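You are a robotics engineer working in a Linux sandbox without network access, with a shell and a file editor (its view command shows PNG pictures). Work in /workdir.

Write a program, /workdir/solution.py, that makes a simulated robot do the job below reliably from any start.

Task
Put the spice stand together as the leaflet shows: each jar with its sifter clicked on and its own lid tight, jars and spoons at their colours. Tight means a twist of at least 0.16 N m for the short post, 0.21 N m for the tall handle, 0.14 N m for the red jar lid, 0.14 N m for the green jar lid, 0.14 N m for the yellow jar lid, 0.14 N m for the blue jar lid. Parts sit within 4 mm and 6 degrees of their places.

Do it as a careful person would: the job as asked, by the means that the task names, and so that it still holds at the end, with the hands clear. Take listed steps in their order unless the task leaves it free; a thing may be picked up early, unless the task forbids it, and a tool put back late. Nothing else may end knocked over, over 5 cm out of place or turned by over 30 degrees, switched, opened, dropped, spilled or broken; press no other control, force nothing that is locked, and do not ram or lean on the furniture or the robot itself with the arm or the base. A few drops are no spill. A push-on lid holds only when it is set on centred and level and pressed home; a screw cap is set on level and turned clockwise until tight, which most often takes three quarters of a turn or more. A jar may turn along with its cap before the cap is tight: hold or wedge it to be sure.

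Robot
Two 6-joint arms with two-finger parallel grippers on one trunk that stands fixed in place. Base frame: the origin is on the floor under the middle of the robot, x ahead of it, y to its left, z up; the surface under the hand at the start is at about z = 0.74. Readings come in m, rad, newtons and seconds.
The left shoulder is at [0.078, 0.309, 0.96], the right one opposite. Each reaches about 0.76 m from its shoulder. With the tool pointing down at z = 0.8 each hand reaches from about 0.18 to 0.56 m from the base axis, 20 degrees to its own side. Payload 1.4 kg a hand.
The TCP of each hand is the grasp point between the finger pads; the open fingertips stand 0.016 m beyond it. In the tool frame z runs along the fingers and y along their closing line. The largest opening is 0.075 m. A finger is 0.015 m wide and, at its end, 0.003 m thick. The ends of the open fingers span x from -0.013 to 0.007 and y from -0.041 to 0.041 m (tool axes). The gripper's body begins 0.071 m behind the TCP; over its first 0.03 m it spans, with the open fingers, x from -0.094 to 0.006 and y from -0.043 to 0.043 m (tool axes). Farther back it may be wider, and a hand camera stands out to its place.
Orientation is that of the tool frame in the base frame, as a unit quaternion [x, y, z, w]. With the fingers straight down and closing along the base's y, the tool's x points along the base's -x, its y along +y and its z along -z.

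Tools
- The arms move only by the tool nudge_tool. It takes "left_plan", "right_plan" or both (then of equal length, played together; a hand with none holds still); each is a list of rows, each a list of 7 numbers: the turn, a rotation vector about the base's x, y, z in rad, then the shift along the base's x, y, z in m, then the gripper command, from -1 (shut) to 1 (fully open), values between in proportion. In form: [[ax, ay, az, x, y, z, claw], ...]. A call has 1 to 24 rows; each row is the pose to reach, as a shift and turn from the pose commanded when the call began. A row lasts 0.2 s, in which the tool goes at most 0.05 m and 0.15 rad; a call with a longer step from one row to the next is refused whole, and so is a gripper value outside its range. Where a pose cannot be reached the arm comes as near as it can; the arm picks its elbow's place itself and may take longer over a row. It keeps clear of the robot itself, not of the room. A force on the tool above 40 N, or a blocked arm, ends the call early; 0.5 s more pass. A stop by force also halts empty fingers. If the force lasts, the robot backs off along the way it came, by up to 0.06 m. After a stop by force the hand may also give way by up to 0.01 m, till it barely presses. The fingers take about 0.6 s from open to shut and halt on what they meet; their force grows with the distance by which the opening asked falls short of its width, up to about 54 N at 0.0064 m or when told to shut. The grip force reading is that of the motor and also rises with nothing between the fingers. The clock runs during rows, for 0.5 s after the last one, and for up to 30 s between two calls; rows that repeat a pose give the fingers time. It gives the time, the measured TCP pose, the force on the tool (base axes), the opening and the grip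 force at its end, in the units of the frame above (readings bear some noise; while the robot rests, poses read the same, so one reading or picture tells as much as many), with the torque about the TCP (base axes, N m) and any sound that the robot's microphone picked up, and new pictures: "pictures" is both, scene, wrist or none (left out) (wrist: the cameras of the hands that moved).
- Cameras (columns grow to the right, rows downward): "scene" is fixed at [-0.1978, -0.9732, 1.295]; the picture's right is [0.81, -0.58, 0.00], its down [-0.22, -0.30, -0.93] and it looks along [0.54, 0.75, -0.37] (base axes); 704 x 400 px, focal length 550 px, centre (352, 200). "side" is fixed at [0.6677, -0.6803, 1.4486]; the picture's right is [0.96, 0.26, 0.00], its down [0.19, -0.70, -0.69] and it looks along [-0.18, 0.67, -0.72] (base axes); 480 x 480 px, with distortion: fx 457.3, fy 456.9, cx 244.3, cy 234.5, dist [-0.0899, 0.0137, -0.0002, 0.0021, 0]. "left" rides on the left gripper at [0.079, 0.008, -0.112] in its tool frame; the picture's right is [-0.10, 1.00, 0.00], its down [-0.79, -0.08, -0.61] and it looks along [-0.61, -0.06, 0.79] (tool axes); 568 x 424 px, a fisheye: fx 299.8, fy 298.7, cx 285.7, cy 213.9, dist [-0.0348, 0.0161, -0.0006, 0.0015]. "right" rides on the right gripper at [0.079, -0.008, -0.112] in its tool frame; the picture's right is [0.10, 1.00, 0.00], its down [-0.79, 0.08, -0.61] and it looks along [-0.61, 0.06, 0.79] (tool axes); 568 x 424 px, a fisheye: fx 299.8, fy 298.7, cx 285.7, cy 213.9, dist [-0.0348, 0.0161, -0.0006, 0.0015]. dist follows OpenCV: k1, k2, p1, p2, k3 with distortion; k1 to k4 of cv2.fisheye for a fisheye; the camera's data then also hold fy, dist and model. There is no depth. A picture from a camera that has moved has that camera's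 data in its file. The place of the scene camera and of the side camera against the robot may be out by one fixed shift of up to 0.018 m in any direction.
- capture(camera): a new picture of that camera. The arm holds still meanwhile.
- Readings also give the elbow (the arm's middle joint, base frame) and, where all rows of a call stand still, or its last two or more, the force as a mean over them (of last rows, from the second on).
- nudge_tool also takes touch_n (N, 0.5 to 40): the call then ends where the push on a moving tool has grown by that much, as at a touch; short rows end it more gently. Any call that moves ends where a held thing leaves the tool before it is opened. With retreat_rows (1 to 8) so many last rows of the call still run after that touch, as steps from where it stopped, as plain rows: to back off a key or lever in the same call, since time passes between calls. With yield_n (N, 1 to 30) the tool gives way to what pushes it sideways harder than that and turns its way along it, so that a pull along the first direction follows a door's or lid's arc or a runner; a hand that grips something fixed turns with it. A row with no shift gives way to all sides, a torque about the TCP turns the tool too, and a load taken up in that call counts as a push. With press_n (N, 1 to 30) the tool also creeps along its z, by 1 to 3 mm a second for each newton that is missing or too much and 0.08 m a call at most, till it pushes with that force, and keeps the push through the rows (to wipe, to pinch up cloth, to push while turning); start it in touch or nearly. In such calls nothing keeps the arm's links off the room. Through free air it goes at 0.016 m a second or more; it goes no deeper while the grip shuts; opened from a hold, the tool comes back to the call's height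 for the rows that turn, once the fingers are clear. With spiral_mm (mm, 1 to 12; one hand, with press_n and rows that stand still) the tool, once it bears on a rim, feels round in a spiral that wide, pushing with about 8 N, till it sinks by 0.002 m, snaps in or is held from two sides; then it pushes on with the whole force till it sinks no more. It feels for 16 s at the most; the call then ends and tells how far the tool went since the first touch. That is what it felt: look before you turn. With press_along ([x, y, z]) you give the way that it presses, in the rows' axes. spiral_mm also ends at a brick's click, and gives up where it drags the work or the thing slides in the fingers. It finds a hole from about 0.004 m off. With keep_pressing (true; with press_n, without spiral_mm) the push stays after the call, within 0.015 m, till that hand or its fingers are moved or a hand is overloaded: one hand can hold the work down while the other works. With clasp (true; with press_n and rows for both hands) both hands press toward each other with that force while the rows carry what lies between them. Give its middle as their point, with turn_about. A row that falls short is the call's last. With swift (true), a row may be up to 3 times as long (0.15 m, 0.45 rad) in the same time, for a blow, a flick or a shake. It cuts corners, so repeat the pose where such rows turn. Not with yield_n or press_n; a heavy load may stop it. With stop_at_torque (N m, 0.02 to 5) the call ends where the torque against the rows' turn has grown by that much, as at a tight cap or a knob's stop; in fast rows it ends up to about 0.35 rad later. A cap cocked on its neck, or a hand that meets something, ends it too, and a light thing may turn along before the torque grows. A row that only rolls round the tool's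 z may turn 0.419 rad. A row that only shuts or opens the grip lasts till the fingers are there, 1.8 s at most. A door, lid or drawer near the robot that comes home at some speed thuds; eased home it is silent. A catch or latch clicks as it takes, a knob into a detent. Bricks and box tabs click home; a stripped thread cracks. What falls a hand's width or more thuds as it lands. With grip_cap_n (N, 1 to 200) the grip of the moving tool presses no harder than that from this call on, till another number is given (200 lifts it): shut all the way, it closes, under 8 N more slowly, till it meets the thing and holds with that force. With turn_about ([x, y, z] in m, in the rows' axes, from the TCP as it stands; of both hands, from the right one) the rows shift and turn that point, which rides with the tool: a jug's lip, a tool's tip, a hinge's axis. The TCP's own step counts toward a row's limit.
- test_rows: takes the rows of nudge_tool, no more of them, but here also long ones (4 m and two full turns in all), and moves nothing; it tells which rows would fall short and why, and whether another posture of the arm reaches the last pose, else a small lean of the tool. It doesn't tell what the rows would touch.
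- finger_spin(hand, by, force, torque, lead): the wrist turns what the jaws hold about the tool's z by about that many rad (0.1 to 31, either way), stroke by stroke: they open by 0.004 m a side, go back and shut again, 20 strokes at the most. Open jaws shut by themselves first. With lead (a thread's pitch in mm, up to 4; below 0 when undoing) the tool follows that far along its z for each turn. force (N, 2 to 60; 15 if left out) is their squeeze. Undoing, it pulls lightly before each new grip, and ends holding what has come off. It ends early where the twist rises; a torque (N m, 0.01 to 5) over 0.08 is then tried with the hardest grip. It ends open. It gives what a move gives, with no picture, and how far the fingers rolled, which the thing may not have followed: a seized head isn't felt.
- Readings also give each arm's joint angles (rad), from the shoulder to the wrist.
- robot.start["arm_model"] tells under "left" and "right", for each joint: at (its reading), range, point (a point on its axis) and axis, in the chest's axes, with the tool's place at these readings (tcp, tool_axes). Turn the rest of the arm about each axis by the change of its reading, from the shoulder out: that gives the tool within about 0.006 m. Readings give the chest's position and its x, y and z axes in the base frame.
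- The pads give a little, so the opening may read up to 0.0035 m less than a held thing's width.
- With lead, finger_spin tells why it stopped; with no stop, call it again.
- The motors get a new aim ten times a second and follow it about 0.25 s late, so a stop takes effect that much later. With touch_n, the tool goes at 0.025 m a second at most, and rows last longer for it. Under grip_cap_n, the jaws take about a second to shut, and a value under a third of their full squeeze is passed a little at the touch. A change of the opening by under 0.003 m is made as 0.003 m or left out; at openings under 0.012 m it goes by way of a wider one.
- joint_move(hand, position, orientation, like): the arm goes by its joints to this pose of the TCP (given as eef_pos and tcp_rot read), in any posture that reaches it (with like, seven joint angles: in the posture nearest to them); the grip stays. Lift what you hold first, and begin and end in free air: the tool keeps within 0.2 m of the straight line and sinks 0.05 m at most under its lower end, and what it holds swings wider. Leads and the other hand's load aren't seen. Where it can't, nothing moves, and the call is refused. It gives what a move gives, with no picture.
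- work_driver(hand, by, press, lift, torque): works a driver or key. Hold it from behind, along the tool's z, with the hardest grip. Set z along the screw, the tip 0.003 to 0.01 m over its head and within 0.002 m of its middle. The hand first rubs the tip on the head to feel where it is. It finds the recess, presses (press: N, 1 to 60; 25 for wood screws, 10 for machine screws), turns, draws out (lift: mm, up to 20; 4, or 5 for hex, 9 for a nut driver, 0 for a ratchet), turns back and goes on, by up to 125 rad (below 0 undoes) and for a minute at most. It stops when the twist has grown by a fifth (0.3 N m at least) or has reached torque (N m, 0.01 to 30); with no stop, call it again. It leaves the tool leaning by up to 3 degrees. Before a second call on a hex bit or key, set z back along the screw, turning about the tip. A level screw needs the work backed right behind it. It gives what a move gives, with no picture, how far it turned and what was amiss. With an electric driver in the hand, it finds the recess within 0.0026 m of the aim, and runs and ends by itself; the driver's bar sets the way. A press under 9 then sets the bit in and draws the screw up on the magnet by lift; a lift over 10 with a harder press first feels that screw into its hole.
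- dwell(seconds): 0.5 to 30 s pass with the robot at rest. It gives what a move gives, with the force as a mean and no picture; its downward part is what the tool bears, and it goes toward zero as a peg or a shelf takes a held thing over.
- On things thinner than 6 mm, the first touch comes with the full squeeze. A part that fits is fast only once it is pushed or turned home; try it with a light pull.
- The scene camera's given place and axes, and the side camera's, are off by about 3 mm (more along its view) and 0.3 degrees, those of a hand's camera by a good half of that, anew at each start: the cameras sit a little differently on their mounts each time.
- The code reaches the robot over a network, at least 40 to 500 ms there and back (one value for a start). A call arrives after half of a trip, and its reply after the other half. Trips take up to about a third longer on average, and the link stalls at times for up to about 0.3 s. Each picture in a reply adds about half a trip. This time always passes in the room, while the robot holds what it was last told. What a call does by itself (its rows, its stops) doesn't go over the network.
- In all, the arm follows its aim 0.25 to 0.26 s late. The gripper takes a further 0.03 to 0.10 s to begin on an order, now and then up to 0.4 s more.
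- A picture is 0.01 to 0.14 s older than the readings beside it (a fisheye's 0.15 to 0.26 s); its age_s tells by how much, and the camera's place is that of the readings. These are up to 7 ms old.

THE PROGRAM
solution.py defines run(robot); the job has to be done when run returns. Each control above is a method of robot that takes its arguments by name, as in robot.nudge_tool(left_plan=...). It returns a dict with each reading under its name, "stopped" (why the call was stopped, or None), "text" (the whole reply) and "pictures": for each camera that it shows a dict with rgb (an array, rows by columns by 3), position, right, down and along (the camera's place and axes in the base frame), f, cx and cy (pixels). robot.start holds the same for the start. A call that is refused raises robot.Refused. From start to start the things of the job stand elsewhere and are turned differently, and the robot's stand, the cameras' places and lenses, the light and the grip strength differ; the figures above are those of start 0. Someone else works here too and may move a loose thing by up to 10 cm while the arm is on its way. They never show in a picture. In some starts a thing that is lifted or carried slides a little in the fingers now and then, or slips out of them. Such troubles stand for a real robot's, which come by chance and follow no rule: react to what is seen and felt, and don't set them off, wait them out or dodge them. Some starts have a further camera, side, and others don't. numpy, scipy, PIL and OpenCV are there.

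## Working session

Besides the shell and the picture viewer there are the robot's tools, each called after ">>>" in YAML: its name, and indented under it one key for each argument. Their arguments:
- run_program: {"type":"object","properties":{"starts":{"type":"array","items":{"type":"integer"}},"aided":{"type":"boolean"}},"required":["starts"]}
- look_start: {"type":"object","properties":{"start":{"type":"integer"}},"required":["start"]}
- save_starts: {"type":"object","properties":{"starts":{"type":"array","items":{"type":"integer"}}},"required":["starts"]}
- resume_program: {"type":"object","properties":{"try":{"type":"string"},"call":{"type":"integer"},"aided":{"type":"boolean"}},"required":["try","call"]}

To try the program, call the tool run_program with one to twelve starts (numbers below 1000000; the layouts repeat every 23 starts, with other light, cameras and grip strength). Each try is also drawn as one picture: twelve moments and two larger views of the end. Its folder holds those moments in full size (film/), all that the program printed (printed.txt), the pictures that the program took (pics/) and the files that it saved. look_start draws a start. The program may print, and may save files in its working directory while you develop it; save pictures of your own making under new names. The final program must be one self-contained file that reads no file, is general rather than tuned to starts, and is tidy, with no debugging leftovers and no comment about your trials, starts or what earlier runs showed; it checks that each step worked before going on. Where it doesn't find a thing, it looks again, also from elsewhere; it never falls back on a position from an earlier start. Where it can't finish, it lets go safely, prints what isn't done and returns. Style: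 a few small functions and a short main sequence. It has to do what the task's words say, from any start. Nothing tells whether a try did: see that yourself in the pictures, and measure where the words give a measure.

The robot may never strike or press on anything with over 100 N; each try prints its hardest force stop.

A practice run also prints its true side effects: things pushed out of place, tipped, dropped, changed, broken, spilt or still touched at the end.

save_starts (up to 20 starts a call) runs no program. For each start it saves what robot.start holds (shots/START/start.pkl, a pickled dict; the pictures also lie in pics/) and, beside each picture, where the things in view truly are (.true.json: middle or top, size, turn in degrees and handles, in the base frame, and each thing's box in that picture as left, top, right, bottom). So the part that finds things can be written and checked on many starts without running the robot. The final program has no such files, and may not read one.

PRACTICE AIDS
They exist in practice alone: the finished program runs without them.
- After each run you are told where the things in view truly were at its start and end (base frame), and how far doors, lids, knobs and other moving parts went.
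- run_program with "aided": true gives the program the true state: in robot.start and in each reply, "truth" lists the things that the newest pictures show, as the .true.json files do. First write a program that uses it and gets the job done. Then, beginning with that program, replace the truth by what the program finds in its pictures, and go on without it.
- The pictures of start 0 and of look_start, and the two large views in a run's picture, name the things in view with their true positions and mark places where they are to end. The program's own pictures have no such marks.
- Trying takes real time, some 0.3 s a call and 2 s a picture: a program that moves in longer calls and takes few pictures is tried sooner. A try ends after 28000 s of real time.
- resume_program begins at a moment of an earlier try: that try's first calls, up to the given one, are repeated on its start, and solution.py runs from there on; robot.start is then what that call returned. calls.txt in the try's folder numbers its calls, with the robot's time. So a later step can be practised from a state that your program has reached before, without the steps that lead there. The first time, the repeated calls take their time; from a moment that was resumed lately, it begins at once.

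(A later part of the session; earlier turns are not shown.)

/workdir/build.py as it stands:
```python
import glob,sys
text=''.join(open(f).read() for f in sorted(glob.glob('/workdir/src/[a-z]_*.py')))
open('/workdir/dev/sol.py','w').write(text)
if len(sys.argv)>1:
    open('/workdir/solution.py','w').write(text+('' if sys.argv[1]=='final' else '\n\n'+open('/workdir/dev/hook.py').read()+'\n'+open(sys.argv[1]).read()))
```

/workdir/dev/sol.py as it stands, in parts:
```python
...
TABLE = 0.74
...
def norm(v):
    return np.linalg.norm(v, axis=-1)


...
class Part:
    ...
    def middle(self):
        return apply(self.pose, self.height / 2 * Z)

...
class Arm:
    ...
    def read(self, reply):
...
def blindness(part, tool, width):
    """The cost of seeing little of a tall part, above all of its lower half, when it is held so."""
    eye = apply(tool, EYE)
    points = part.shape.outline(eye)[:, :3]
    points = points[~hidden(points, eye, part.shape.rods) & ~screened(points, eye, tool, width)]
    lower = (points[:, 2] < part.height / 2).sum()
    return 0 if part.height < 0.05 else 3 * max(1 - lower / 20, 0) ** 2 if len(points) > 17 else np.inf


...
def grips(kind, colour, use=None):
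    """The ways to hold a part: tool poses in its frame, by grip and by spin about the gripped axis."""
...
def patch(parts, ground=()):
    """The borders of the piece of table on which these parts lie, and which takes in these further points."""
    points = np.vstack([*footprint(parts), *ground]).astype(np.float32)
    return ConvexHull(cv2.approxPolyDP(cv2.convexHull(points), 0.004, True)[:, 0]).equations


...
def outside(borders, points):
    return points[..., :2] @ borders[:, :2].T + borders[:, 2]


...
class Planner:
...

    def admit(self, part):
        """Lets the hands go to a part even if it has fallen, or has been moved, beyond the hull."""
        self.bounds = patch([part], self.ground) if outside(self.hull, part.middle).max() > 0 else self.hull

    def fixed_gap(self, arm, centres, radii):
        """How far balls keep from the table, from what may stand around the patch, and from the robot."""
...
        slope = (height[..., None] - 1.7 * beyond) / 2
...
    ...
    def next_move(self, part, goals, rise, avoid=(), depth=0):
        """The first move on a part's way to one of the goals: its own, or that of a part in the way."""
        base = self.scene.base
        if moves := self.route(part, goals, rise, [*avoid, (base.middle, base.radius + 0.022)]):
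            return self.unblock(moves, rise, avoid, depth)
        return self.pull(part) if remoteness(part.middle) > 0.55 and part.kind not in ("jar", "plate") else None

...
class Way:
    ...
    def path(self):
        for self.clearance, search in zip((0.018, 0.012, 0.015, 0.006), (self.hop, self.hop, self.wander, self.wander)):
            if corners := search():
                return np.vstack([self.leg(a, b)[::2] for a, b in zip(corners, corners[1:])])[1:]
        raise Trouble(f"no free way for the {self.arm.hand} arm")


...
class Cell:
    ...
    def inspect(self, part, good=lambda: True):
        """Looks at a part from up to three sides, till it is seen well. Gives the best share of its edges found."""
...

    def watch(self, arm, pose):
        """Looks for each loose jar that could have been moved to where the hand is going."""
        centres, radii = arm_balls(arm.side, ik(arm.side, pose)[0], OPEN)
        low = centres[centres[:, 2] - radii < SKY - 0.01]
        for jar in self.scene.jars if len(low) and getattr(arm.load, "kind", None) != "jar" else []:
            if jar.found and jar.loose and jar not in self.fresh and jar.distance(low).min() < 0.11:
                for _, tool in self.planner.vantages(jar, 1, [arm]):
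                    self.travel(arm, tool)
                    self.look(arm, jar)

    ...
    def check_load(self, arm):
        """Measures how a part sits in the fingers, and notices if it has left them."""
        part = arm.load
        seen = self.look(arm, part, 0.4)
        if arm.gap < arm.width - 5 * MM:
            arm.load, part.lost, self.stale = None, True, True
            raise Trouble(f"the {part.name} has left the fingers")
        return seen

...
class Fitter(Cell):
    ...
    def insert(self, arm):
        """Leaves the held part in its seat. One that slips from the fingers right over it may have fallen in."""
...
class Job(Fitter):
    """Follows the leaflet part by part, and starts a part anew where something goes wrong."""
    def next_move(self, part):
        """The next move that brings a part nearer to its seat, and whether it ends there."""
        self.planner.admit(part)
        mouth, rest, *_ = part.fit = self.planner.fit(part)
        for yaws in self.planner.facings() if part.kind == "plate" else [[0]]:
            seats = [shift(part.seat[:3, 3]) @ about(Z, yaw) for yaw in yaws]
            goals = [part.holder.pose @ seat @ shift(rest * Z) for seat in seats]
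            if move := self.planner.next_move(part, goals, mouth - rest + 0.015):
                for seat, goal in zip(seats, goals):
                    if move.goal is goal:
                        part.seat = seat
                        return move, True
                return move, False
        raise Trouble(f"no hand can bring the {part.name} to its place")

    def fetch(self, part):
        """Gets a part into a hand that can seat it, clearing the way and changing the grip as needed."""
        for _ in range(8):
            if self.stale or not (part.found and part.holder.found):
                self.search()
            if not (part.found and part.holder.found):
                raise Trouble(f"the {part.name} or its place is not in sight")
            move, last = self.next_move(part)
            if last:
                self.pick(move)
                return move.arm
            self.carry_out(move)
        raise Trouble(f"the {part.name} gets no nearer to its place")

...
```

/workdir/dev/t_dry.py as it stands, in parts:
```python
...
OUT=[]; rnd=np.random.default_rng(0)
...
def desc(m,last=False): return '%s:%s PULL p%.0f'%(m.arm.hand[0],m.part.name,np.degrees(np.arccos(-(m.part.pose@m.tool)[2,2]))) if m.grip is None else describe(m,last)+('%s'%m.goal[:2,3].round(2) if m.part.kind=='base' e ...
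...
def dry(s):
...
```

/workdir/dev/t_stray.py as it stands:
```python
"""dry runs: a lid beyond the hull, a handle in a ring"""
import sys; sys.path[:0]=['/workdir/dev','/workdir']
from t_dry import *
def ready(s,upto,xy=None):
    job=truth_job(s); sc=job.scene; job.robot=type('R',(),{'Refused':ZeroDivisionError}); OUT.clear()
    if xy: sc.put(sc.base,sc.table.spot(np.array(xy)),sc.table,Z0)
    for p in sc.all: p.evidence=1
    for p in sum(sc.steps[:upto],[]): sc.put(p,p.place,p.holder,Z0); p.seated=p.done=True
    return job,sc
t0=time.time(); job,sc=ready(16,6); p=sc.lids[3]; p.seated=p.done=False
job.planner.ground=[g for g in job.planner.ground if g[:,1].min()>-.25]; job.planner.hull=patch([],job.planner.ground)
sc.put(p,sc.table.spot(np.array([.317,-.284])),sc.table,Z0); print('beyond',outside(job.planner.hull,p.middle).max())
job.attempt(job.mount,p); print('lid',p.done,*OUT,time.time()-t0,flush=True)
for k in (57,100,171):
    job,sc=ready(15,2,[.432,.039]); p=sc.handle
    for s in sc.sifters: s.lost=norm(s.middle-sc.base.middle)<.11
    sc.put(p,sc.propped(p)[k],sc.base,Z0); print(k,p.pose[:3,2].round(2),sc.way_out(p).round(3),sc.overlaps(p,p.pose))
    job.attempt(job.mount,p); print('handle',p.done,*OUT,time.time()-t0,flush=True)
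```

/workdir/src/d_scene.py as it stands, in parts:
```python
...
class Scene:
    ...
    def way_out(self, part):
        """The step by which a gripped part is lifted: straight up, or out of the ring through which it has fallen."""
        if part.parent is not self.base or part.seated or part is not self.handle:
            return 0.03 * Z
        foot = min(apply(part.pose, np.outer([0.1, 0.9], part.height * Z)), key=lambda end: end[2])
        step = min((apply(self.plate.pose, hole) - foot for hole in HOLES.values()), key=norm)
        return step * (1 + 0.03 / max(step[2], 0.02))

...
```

View /workdir/pics/sheet.jpg

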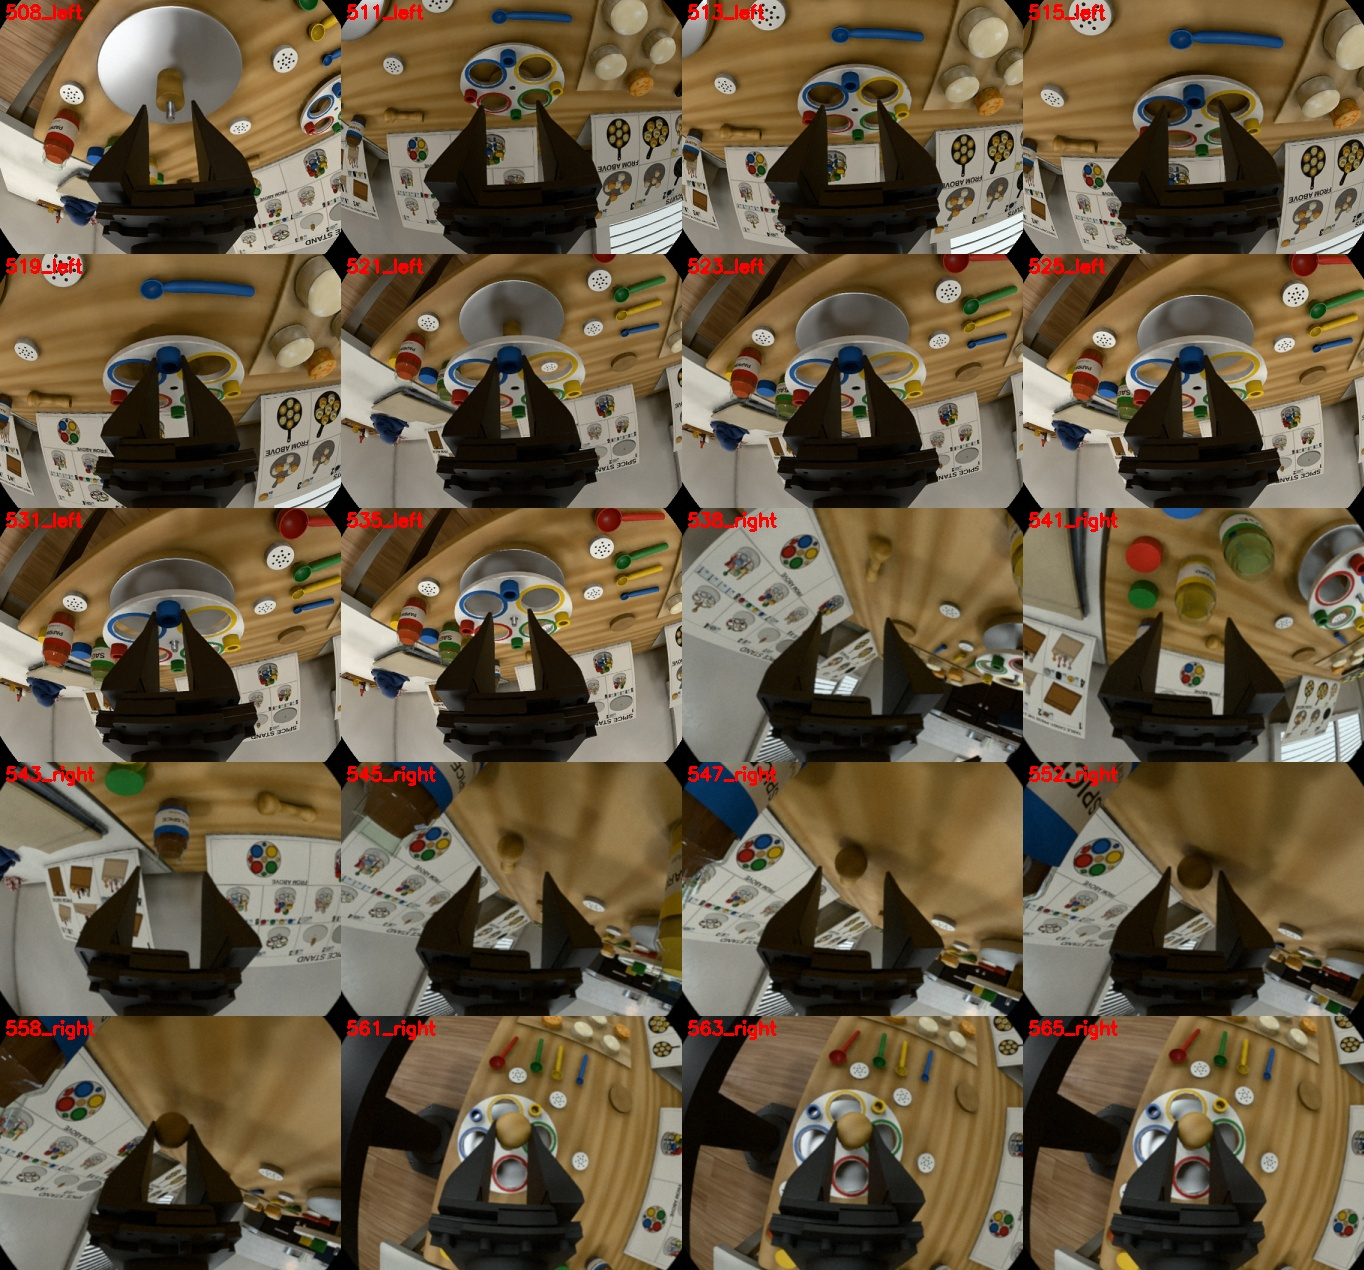

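```bash
cd /workdir && python3 dev/psheet.py 062_start199 563 624 4 0.65 1
python3 - <<'EOF'
def sub(f,a,b):
    t=open(f).read(); assert t.count(a)==1,(f,a,t.count(a)); open(f,'w').write(t.replace(a,b))
sub('src/f_plan.py','''
    def admit(self, part):
        """Lets the hands go to a part even if it has fallen, or has been moved, beyond the hull."""
        self.bounds = patch([part], self.ground) if outside(self.hull, part.middle).max() > 0 else self.hull
''','')
sub('src/h_job.py','''        self.planner.admit(part)
''','')
sub('src/h_job.py','''            move, last = self.next_move(part)
''','''            self.admit(part)
            move, last = self.next_move(part)
''')
sub('src/g_hands.py','''    def watch(self, arm, pose):
''','''    def admit(self, part):
        """Lets the hands go beyond the hull for a part that has got there, once a close look has shown it."""
        planner = self.planner
        strayed = outside(planner.hull, part.middle).max() > 0 and self.inspect(part) >= 0.5
        planner.bounds = patch([part], planner.ground) if strayed else planner.hull

    def watch(self, arm, pose):
''')
sub('src/d_scene.py','if part.parent is not self.base or part.seated or part is not self.handle:','if part is not self.handle or part.parent is not self.base:')
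sub('src/h_job.py','''        part = arm.load
        spots = self.planner.spots(part, [(self.scene.base.middle, 0.1)], 8)
        spots.insert(0 if arm.origin[2, 3] < TABLE + 0.03 else len(spots), arm.origin)
''','''        part, base = arm.load, self.scene.base
        spots = self.planner.spots(part, [(base.middle, 0.1)], 8)
        spots.insert(0 if norm(arm.origin[:2, 3] - base.middle[:2]) > base.radius else len(spots), arm.origin)
''')
EOF
python3 build.py; export OMP_NUM_THREADS=1 OPENBLAS_NUM_THREADS=1
python3 - <<'EOF'
import sys; sys.path[:0]=['dev']
from sol import *
for k in ('handle','post'):
    g=grips(k,None)
    for p,t,b in zip(g.points,g.tools,g.blind):
        if .6<b[0]<99: print(k,'h%.0f t%.0f d%.0f b%.1f'%(p[2]*1e3,np.degrees(np.arccos(-t[0][2,2]))*np.sign(t[0][2,0]),norm(t[0][:3,3]-p)*1e3,b[0]),end='; ')
    print('\n',len(g.blind),(g.blind==np.inf).sum(),(g.blind<=.6).sum())
EOF
```

```text
[563, 565, 585, 588, 601, 604, 608, 612, 615, 619, 621]
handle h7 t44 d13 b2.7; handle h7 t44 d8 b3.0; handle h7 t44 d3 b2.4; handle h7 t36 d13 b3.0; handle h7 t36 d8 b3.0; handle h7 t36 d3 b3.0; handle h7 t28 d13 b3.0; handle h7 t28 d8 b3.0; handle h36 t65 d13 b1.3; handle h36 t53 d13 b2.2; handle h36 t44 d13 b3.0; handle h36 t36 d13 b3.0; handle h36 t28 d13 b3.0; handle h46 t90 d13 b2.2; handle h46 t90 d8 b2.2; handle h46 t90 d3 b2.2; handle h46 t77 d13 b2.2; handle h46 t77 d8 b2.2; handle h46 t77 d3 b2.2; handle h46 t65 d13 b2.2; handle h46 t65 d8 b2.2; handle h46 t65 d3 b2.2; handle h46 t53 d13 b2.2; handle h46 t53 d8 b2.2; handle h46 t53 d3 b2.2; handle h46 t44 d13 b3.0; handle h46 t44 d3 b3.0; handle h56 t105 d13 b2.2; handle h56 t105 d8 b2.2; handle h56 t90 d13 b2.2; handle h56 t90 d8 b2.2; handle h56 t90 d3 b2.2; handle h56 t77 d13 b2.2; handle h56 t77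 d8 b2.2; handle h56 t77 d3 b2.2; handle h84 t131 d3 b0.8; handle h84 t44 d13 b3.0; handle h84 t44 d8 b3.0; handle h84 t44 d3 b3.0; handle h84 t28 d13 b3.0; 
 193 6 147
post h6 t131 d9 b1.5; post h6 t131 d3 b1.5; post h6 t53 d15 b0.6; post h6 t53 d9 b0.6; post h6 t53 d3 b0.6; post h6 t44 d15 b1.1; post h6 t36 d15 b3.0; post h6 t36 d9 b3.0; post h6 t36 d3 b3.0; post h6 t28 d15 b3.0; post h6 t28 d9 b3.0; post h6 t15 d9 b0.8; post h6 t-0 d15 b1.1; post h6 t-0 d9 b1.5; post h6 t-0 d3 b1.1; post h6 t-15 d15 b1.1; post h6 t-15 d9 b1.1; post h6 t-15 d3 b1.1; post h6 t-28 d15 b1.1; post h6 t-28 d9 b1.1; post h6 t-28 d3 b1.1; post h6 t-36 d15 b1.1; post h6 t-36 d9 b1.1; post h6 t-36 d3 b1.1; post h6 t-44 d15 b1.1; post h6 t-44 d9 b1.1; post h6 t-44 d3 b1.1; post h6 t-53 d15 b1.1; post h6 t-53 d9 b1.1; post h6 t-53 d3 b1.1; post h6 t-65 d15 b3.0; post h6 t-65 d9 b3.0; post h13 t131 d15 b1.9; post h13 t131 d9 b1.9; post h13 t131 d3 b1.9; post h13 t120 d15 b0.6; post h13 t120 d9 b0.6; post h13 t120 d3 b0.6; post h13 t105 d15 b0.6; post h13 t105 d9 b0.6; post h13 t105 d3 b0.6; post h13 t90 d15 b0.6; post h13 t90 d9 b0.6; post h13 t90 d3 b0.6; post h13 t77 d15 b0.6; post h13 t77 d9 b0.6; post h13 t77 d3 b0.6; post h13 t65 d15 b0.6; post h13 t65 d9 b0.6; post h13 t65 d3 b0.6; post h13 t53 d15 b1.3; post h13 t53 d9 b1.3; post h13 t53 d3 b1.3; post h13 t44 d15 b1.5; post h13 t36 d15 b3.0; post h13 t36 d9 b3.0; post h13 t36 d3 b3.0; post h13 t28 d15 b3.0; post h13 t28 d9 b3.0; post h13 t15 d15 b0.8; post h13 t15 d9 b1.5; post h13 t15 d3 b0.8; post h13 t-0 d15 b1.1; post h13 t-0 d9 b1.5; post h13 t-0 d3 b1.5; post h13 t-15 d9 b1.1; post h13 t-15 d3 b1.1; post h13 t-28 d9 b0.8; post h13 t-28 d3 b1.1; post h13 t-36 d9 b0.8; post h13 t-36 d3 b0.8; post h13 t-44 d9 b0.8; post h13 t-44 d3 b0.8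; post h13 t-53 d9 b0.8; post h13 t-53 d3 b0.8; post h13 t-65 d15 b1.9; post h13 t-65 d9 b2.4; post h13 t-65 d3 b1.9; post h21 t138 d9 b3.0; post h21 t138 d3 b3.0; post h21 t131 d15 b3.0; post h21 t131 d9 b1.3; post h21 t131 d3 b1.3; post h21 t120 d15 b1.3; post h21 t120 d9 b1.3; post h21 t120 d3 b1.3; post h21 t105 d15 b1.3; post h21 t105 d9 b1.3; post h21 t105 d3 b1.3; post h21 t90 d15 b1.3; post h21 t90 d9 b1.3; post h21 t90 d3 b1.3; post h21 t77 d15 b1.3; post h21 t77 d9 b1.3; post h21 t77 d3 b1.3; post h21 t65 d15 b0.9; post h21 t65 d9 b1.3; post h21 t65 d3 b1.3; post h21 t53 d15 b1.7; post h21 t53 d9 b0.9; post h21 t53 d3 b1.7; post h21 t44 d15 b0.8; post h21 t36 d15 b3.0; post h21 t36 d9 b3.0; post h21 t36 d3 b3.0; post h21 t28 d15 b3.0; post h21 t28 d9 b3.0; post h21 t15 d9 b1.1; post h21 t15 d3 b1.9; post h21 t-0 d9 b0.8; post h21 t-0 d3 b1.5; post h21 t-15 d3 b0.8; post h21 t-65 d3 b1.1; post h30 t138 d15 b3.0; post h30 t138 d9 b3.0; post h30 t138 d3 b3.0; post h30 t131 d15 b1.3; post h30 t131 d9 b1.3; post h30 t131 d3 b1.7; post h30 t120 d15 b1.3; post h30 t120 d9 b1.3; post h30 t120 d3 b1.3; post h30 t105 d15 b1.3; post h30 t105 d9 b1.3; post h30 t105 d3 b1.3; post h30 t90 d15 b1.3; post h30 t90 d9 b1.3; post h30 t90 d3 b1.3; post h30 t77 d15 b0.6; post h30 t77 d9 b1.3; post h30 t77 d3 b1.3; post h30 t65 d9 b0.6; post h30 t65 d3 b1.3; post h30 t53 d15 b0.6; post h30 t53 d3 b0.9; post h30 t36 d15 b3.0; post h30 t36 d9 b3.0; post h30 t36 d3 b3.0; post h30 t28 d15 b3.0; post h30 t28 d9 b3.0; post h30 t15 d3 b1.1; 
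 365 10 214
```

View /workdir/pics/sheet.jpg

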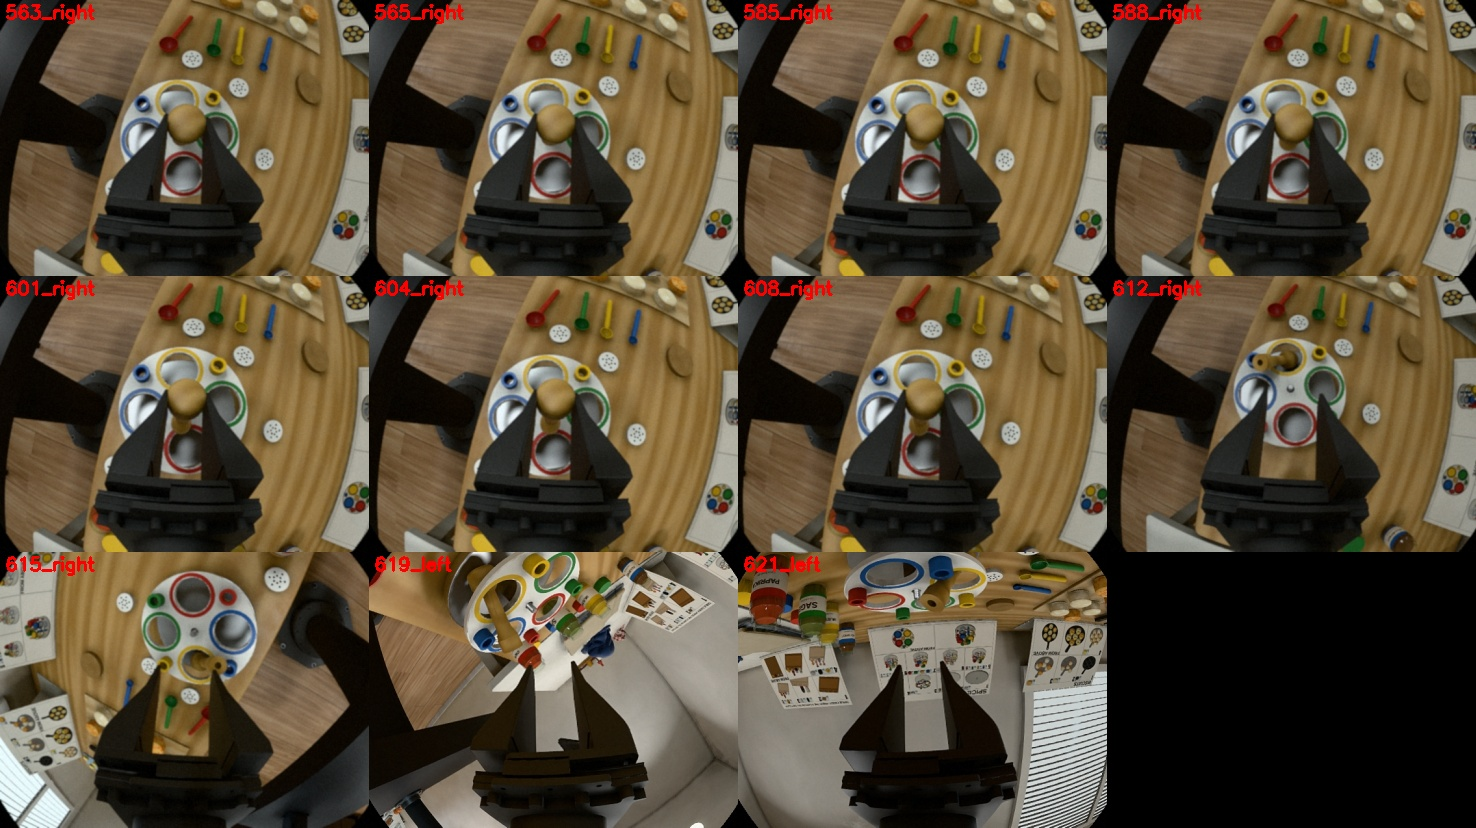

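```bash
cd /workdir && python3 - <<'EOF'
def sub(f,a,b):
    t=open(f).read(); assert t.count(a)==1,(f,a,t.count(a)); open(f,'w').write(t.replace(a,b))
sub('src/f_plan.py','''when it is held so."""
''','''when it is held so.
    A wooden one whose foot is out of sight may swing off its stud unnoticed."""
''')
sub('src/f_plan.py','''    return 0 if part.height < 0.05 else 3 * max(1 - lower / 20, 0) ** 2 if len(points) > 17 else np.inf
''','''    cost = 3 * max(1 - lower / 20, 0) ** 2 + 8 * (part.wooden and lower == 0)
    return 0 if part.height < 0.05 else cost if len(points) > 17 else np.inf
''')
EOF
python3 build.py; export OMP_NUM_THREADS=1 OPENBLAS_NUM_THREADS=1
cat > dev/t_first.py <<'EOF'
"""dry run of the first three steps"""
import sys; sys.path[:0]=['/workdir/dev','/workdir']
from t_dry import *
import t_dry
_c=Job.complete
Job.complete=lambda s,step: step[0].kind!='jar' and _c(s,step)
_n=Job.next_move
def n(s,p):
    m,last=_n(s,p)
    if last and p.wooden: OUT.append('['+desc(m,True)+' b%.1f]'%grips(p.kind,None).blind[m.grip][0])
    return m,last
Job.next_move=n
for s in sys.argv[1:]: dry(s)
EOF
(timeout 150 python3 dev/t_first.py 15 38 20 43 14 13 17 18 19 21 12 > /tmp/a.txt 2>&1) & (timeout 30 python3 dev/t_stray.py; timeout 120 python3 dev/t_upset.py 16 3) > /tmp/b.txt 2>&1; wait; sed 's/MISSING green jar.*spoon//' /tmp/a.txt; cat /tmp/b.txt; python3 -m pyflakes dev/sol.py; awk 'length>120' dev/sol.py; diff solution.py dev/sol.py
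```

```text
15 l:sifter h5 t-0 p0>up r:post h30 t-90 p0>ly l:base h23 t-30 p30>up[0.41 0.04] | r:post h30 t-90 p15 i15>ly [l:post h30 t44 p46 b0.3] (l195/0) | [r:handle h84 t53 p47 i35 b0.2] (l135/15) |  plate 56 50s
38 l:sifter h5 t-0 p0>up r:post h30 t-90 p0>ly l:base h23 t-30 p30>up[0.41 0.04] | r:post h30 t-90 p15 i15>ly [l:post h30 t44 p46 b0.3] (l195/0) | [l:handle h36 t-77 p55 i55 b0.1] (l135/15) |  plate 56 51s
20 r:base h23 t-0 p0>up[ 0.4  -0.04] | r:yellow jar h64 t-45 p45>up r:post h6 t-131 p55 i40>ly [l:post h30 t44 p46 b0.3] (r195/0) | [l:handle h84 t53 p35 i10 b0.4] (r135/15) |  plate 37 38s
beyond 0.08782778865388216
lid True (l75/0) 1.2743961811065674
57 [-0.29 -0.29 -0.91] [-0.002 -0.002  0.056] False
handle True l:handle h36 t-120 p36>ly (l120/28) 10.412755012512207
100 [0.64 0.   0.77] [0.029 0.    0.055] False
handle True (l120/28) 11.400679349899292
171 [ 0.41  0.   -0.91] [ 0.003 -0.     0.056] False
handle True l:handle h7 t-131 p37 i18>ly (l120/28) 19.468684434890747
16 | . !!alarm post (l210/0) | !!alarm plate | !!alarm handle (l150/15) | !!alarm blue jar !!alarm yellow jar !!alarm green jar !!alarm red jar | !!alarm sifter | (r90/10) (l30/10) (l90/10) !!alarm red lid (l90/10) | !!alarm yellow spoon {l60 of 60 w12 t14} !!alarm green spoon over40 !!green spoon cannot be put there as it is held {l-30 of -30 w14 t14} . !!alarm blue spoon {r-30 of -30 w10 t0} !!alarm red spoon {r45 of 45 w18 t14}  plate 54 94s
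854a855,870
>     def propped(self, part):
>         """Poses in which a long part, either end up, stands on the base and leans on a ring of the mounted plate."""
>         ends = [np.eye(4), shift(part.height * Z) @ about(X, np.pi)]
>         leans = [shift([16 * MM - 42 * MM * np.tan(lean), 0, 12 * MM * np.sin(lean) - POST_TOP]) @ about(Y, lean)
>                  for lean in np.array([8, 24, 40]) * DEG]
>         return [self.plate.pose @ shift(hole) @ about(Z, yaw) @ lean @ end
>                 for hole in HOLES.values() for yaw in circle(8) for lean in leans for end in ends]
> 
>     def way_out(self, part):
>         """The step by which a gripped part is lifted: straight up, or out of the ring through which it has fallen."""
>         if part is not self.handle or part.parent is not self.base:
>             return 0.03 * Z
>         foot = min(apply(part.pose, np.outer([0.1, 0.9], part.height * Z)), key=lambda end: end[2])
>         step = min((apply(self.plate.pose, hole) - foot for hole in HOLES.values()), key=norm)
>         return step * (1 + 0.03 / max(step[2], 0.02))
> 
1014,1015c1030,1035
<         self.send([self.aim], pictures="wrist")
<         return View(self, self.reply["pictures"][self.hand])
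---
>         """A new picture of the hand's camera. A call that is stopped gives none and is repeated."""
>         for _ in range(3):
>             self.send([self.aim], pictures="wrist")
>             if self.hand in self.reply["pictures"]:
>                 return View(self, self.reply["pictures"][self.hand])
>         raise Trouble(f"the {self.hand} camera gives no picture")
1047c1067,1068
<     """The cost of seeing little of a tall part, above all of its lower half, when it is held so."""
---
>     """The cost of seeing little of a tall part, above all of its lower half, when it is held so.
>     A wooden one whose foot is out of sight may swing off its stud unnoticed."""
1052c1073,1074
<     return 0 if part.height < 0.05 else 3 * max(1 - lower / 20, 0) ** 2 if len(points) > 17 else np.inf
---
>     cost = 3 * max(1 - lower / 20, 0) ** 2 + 8 * (part.wooden and lower == 0)
>     return 0 if part.height < 0.05 else cost if len(points) > 17 else np.inf
1086,1088c1108,1114
< def patch(parts):
<     """The borders of the piece of table on which these parts lie."""
<     points = np.vstack([apply(part.pose, part.shape.skin) for part in parts])[:, :2].astype(np.float32)
---
> def footprint(parts):
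>     return [apply(part.pose, part.shape.skin)[:, :2] for part in parts]
> 
> 
> def patch(parts, ground=()):
>     """The borders of the piece of table on which these parts lie, and which takes in these further points."""
>     points = np.vstack([*footprint(parts), *ground]).astype(np.float32)
1120c1146
<     within the hull is known to be free."""
---
>     within the hull is known to be free; the bounds for the hands also take in a part that has strayed from it."""
1123a1150
>         self.ground, self.bounds = [], self.hull
1125a1153,1157
>     def stake(self, parts):
>         """Takes the piece of table on which these parts lie as the one to work on."""
>         self.ground = footprint(parts)
>         self.hull = self.bounds = patch(parts)
> 
1128c1160
<         height, beyond = centres[..., 2] - self.scene.table.pose[2, 3], outside(self.hull, centres) - 0.025
---
>         height, beyond = centres[..., 2] - self.scene.table.pose[2, 3], outside(self.bounds, centres) - 0.025
1130c1162
<         around = np.where(self.hull[:, 0] > 0.35, slope, np.maximum(slope, height[..., None] - 0.045)).min(-1)
---
>         around = np.where(self.bounds[:, 0] > 0.35, slope, np.maximum(slope, height[..., None] - 0.045)).min(-1)
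1245c1277
<         scene, model.hull, yaws, costs = model.scene, self.hull, circle(24)[:6], []
---
>         scene, model.bounds, yaws, costs = model.scene, self.hull, circle(24)[:6], []
1582c1614
<             planner.hull = patch(scene.known)
---
>             planner.stake(scene.known)
1635c1667,1668
<         part.parent, part.local = old
---
>         if not (scene.plate.seated and scene.plate.found and self.examine_rings(part, views)):
>             part.parent, part.local = old
1658,1659c1691,1708
<         support = sum(scene.absorb(view, part).get(part, 0.42) - 0.52 for view in close)
<         part.evidence, part.lost = 1, support <= 0 or scene.overlaps(part, part.pose)
---
>         return self.confirm(part, close)
> 
>     def examine_rings(self, part, views):
>         """Whether close pictures show that a wooden part has fallen through a ring of the mounted plate."""
>         scene = self.scene
>         near = sorted((view for view in views if view.shows(scene.plate.middle[None])[0]),
>                       key=lambda view: norm(view.pose[:3, 3] - scene.plate.middle))[:5]
>         pose = scene.best_fit(part, scene.propped(part), near, (sigma(6, 0, 5, 1), sigma(3, 0, 2, 1)))
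>         scene.put(part, pose, scene.base, np.zeros(6))
>         close = self.close_views(part)
>         pose = scene.best_fit(part, [pose, *scene.propped(part)], close, (sigma(6, 0, 5, 1), sigma(3, 0, 2, 1)))
>         scene.put(part, pose, scene.base, sigma(3, 3, 2, 2))
>         return self.confirm(part, close)
> 
>     def confirm(self, part, views):
>         """Whether these pictures bear out the pose that a wooden part has been given."""
>         support = sum(self.scene.absorb(view, part).get(part, 0.42) - 0.52 for view in views)
>         part.evidence, part.lost = 1, support <= 0 or self.scene.overlaps(part, part.pose)
1707a1757,1762
>     def admit(self, part):
>         """Lets the hands go beyond the hull for a part that has got there, once a close look has shown it."""
>         planner = self.planner
>         strayed = outside(planner.hull, part.middle).max() > 0 and self.inspect(part) >= 0.5
>         planner.bounds = patch([part], planner.ground) if strayed else planner.hull
> 
1776c1831
<         arm.origin, local = part.pose, inv(arm.pose) @ part.pose
---
>         arm.origin, local, lift = part.pose, inv(arm.pose) @ part.pose, scene.way_out(part)
1785c1840
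<         arm.glide(shift(0.03 * Z) @ arm.pose, 0.3)
---
>         arm.glide(shift(lift) @ arm.pose, 0.3)
2143a2199
>             self.admit(part)
2206,2208c2262,2264
<         part = arm.load
<         spots = self.planner.spots(part, [(self.scene.base.middle, 0.1)], 8)
<         spots.insert(0 if arm.origin[2, 3] < TABLE + 0.03 else len(spots), arm.origin)
---
>         part, base = arm.load, self.scene.base
>         spots = self.planner.spots(part, [(base.middle, 0.1)], 8)
>         spots.insert(0 if norm(arm.origin[:2, 3] - base.middle[:2]) > base.radius else len(spots), arm.origin)
python3.13: No module named pyflakes
```

```bash
cd /workdir && python3 build.py final && cp -r src src_063 && python3 -c "import runpy; print('run' in runpy.run_path('solution.py'))" && md5sum solution.py && pgrep -fa "dev/t_"
```

```text
True
894a5b962f696fe2129ff3e04f0dc6ba  solution.py
```

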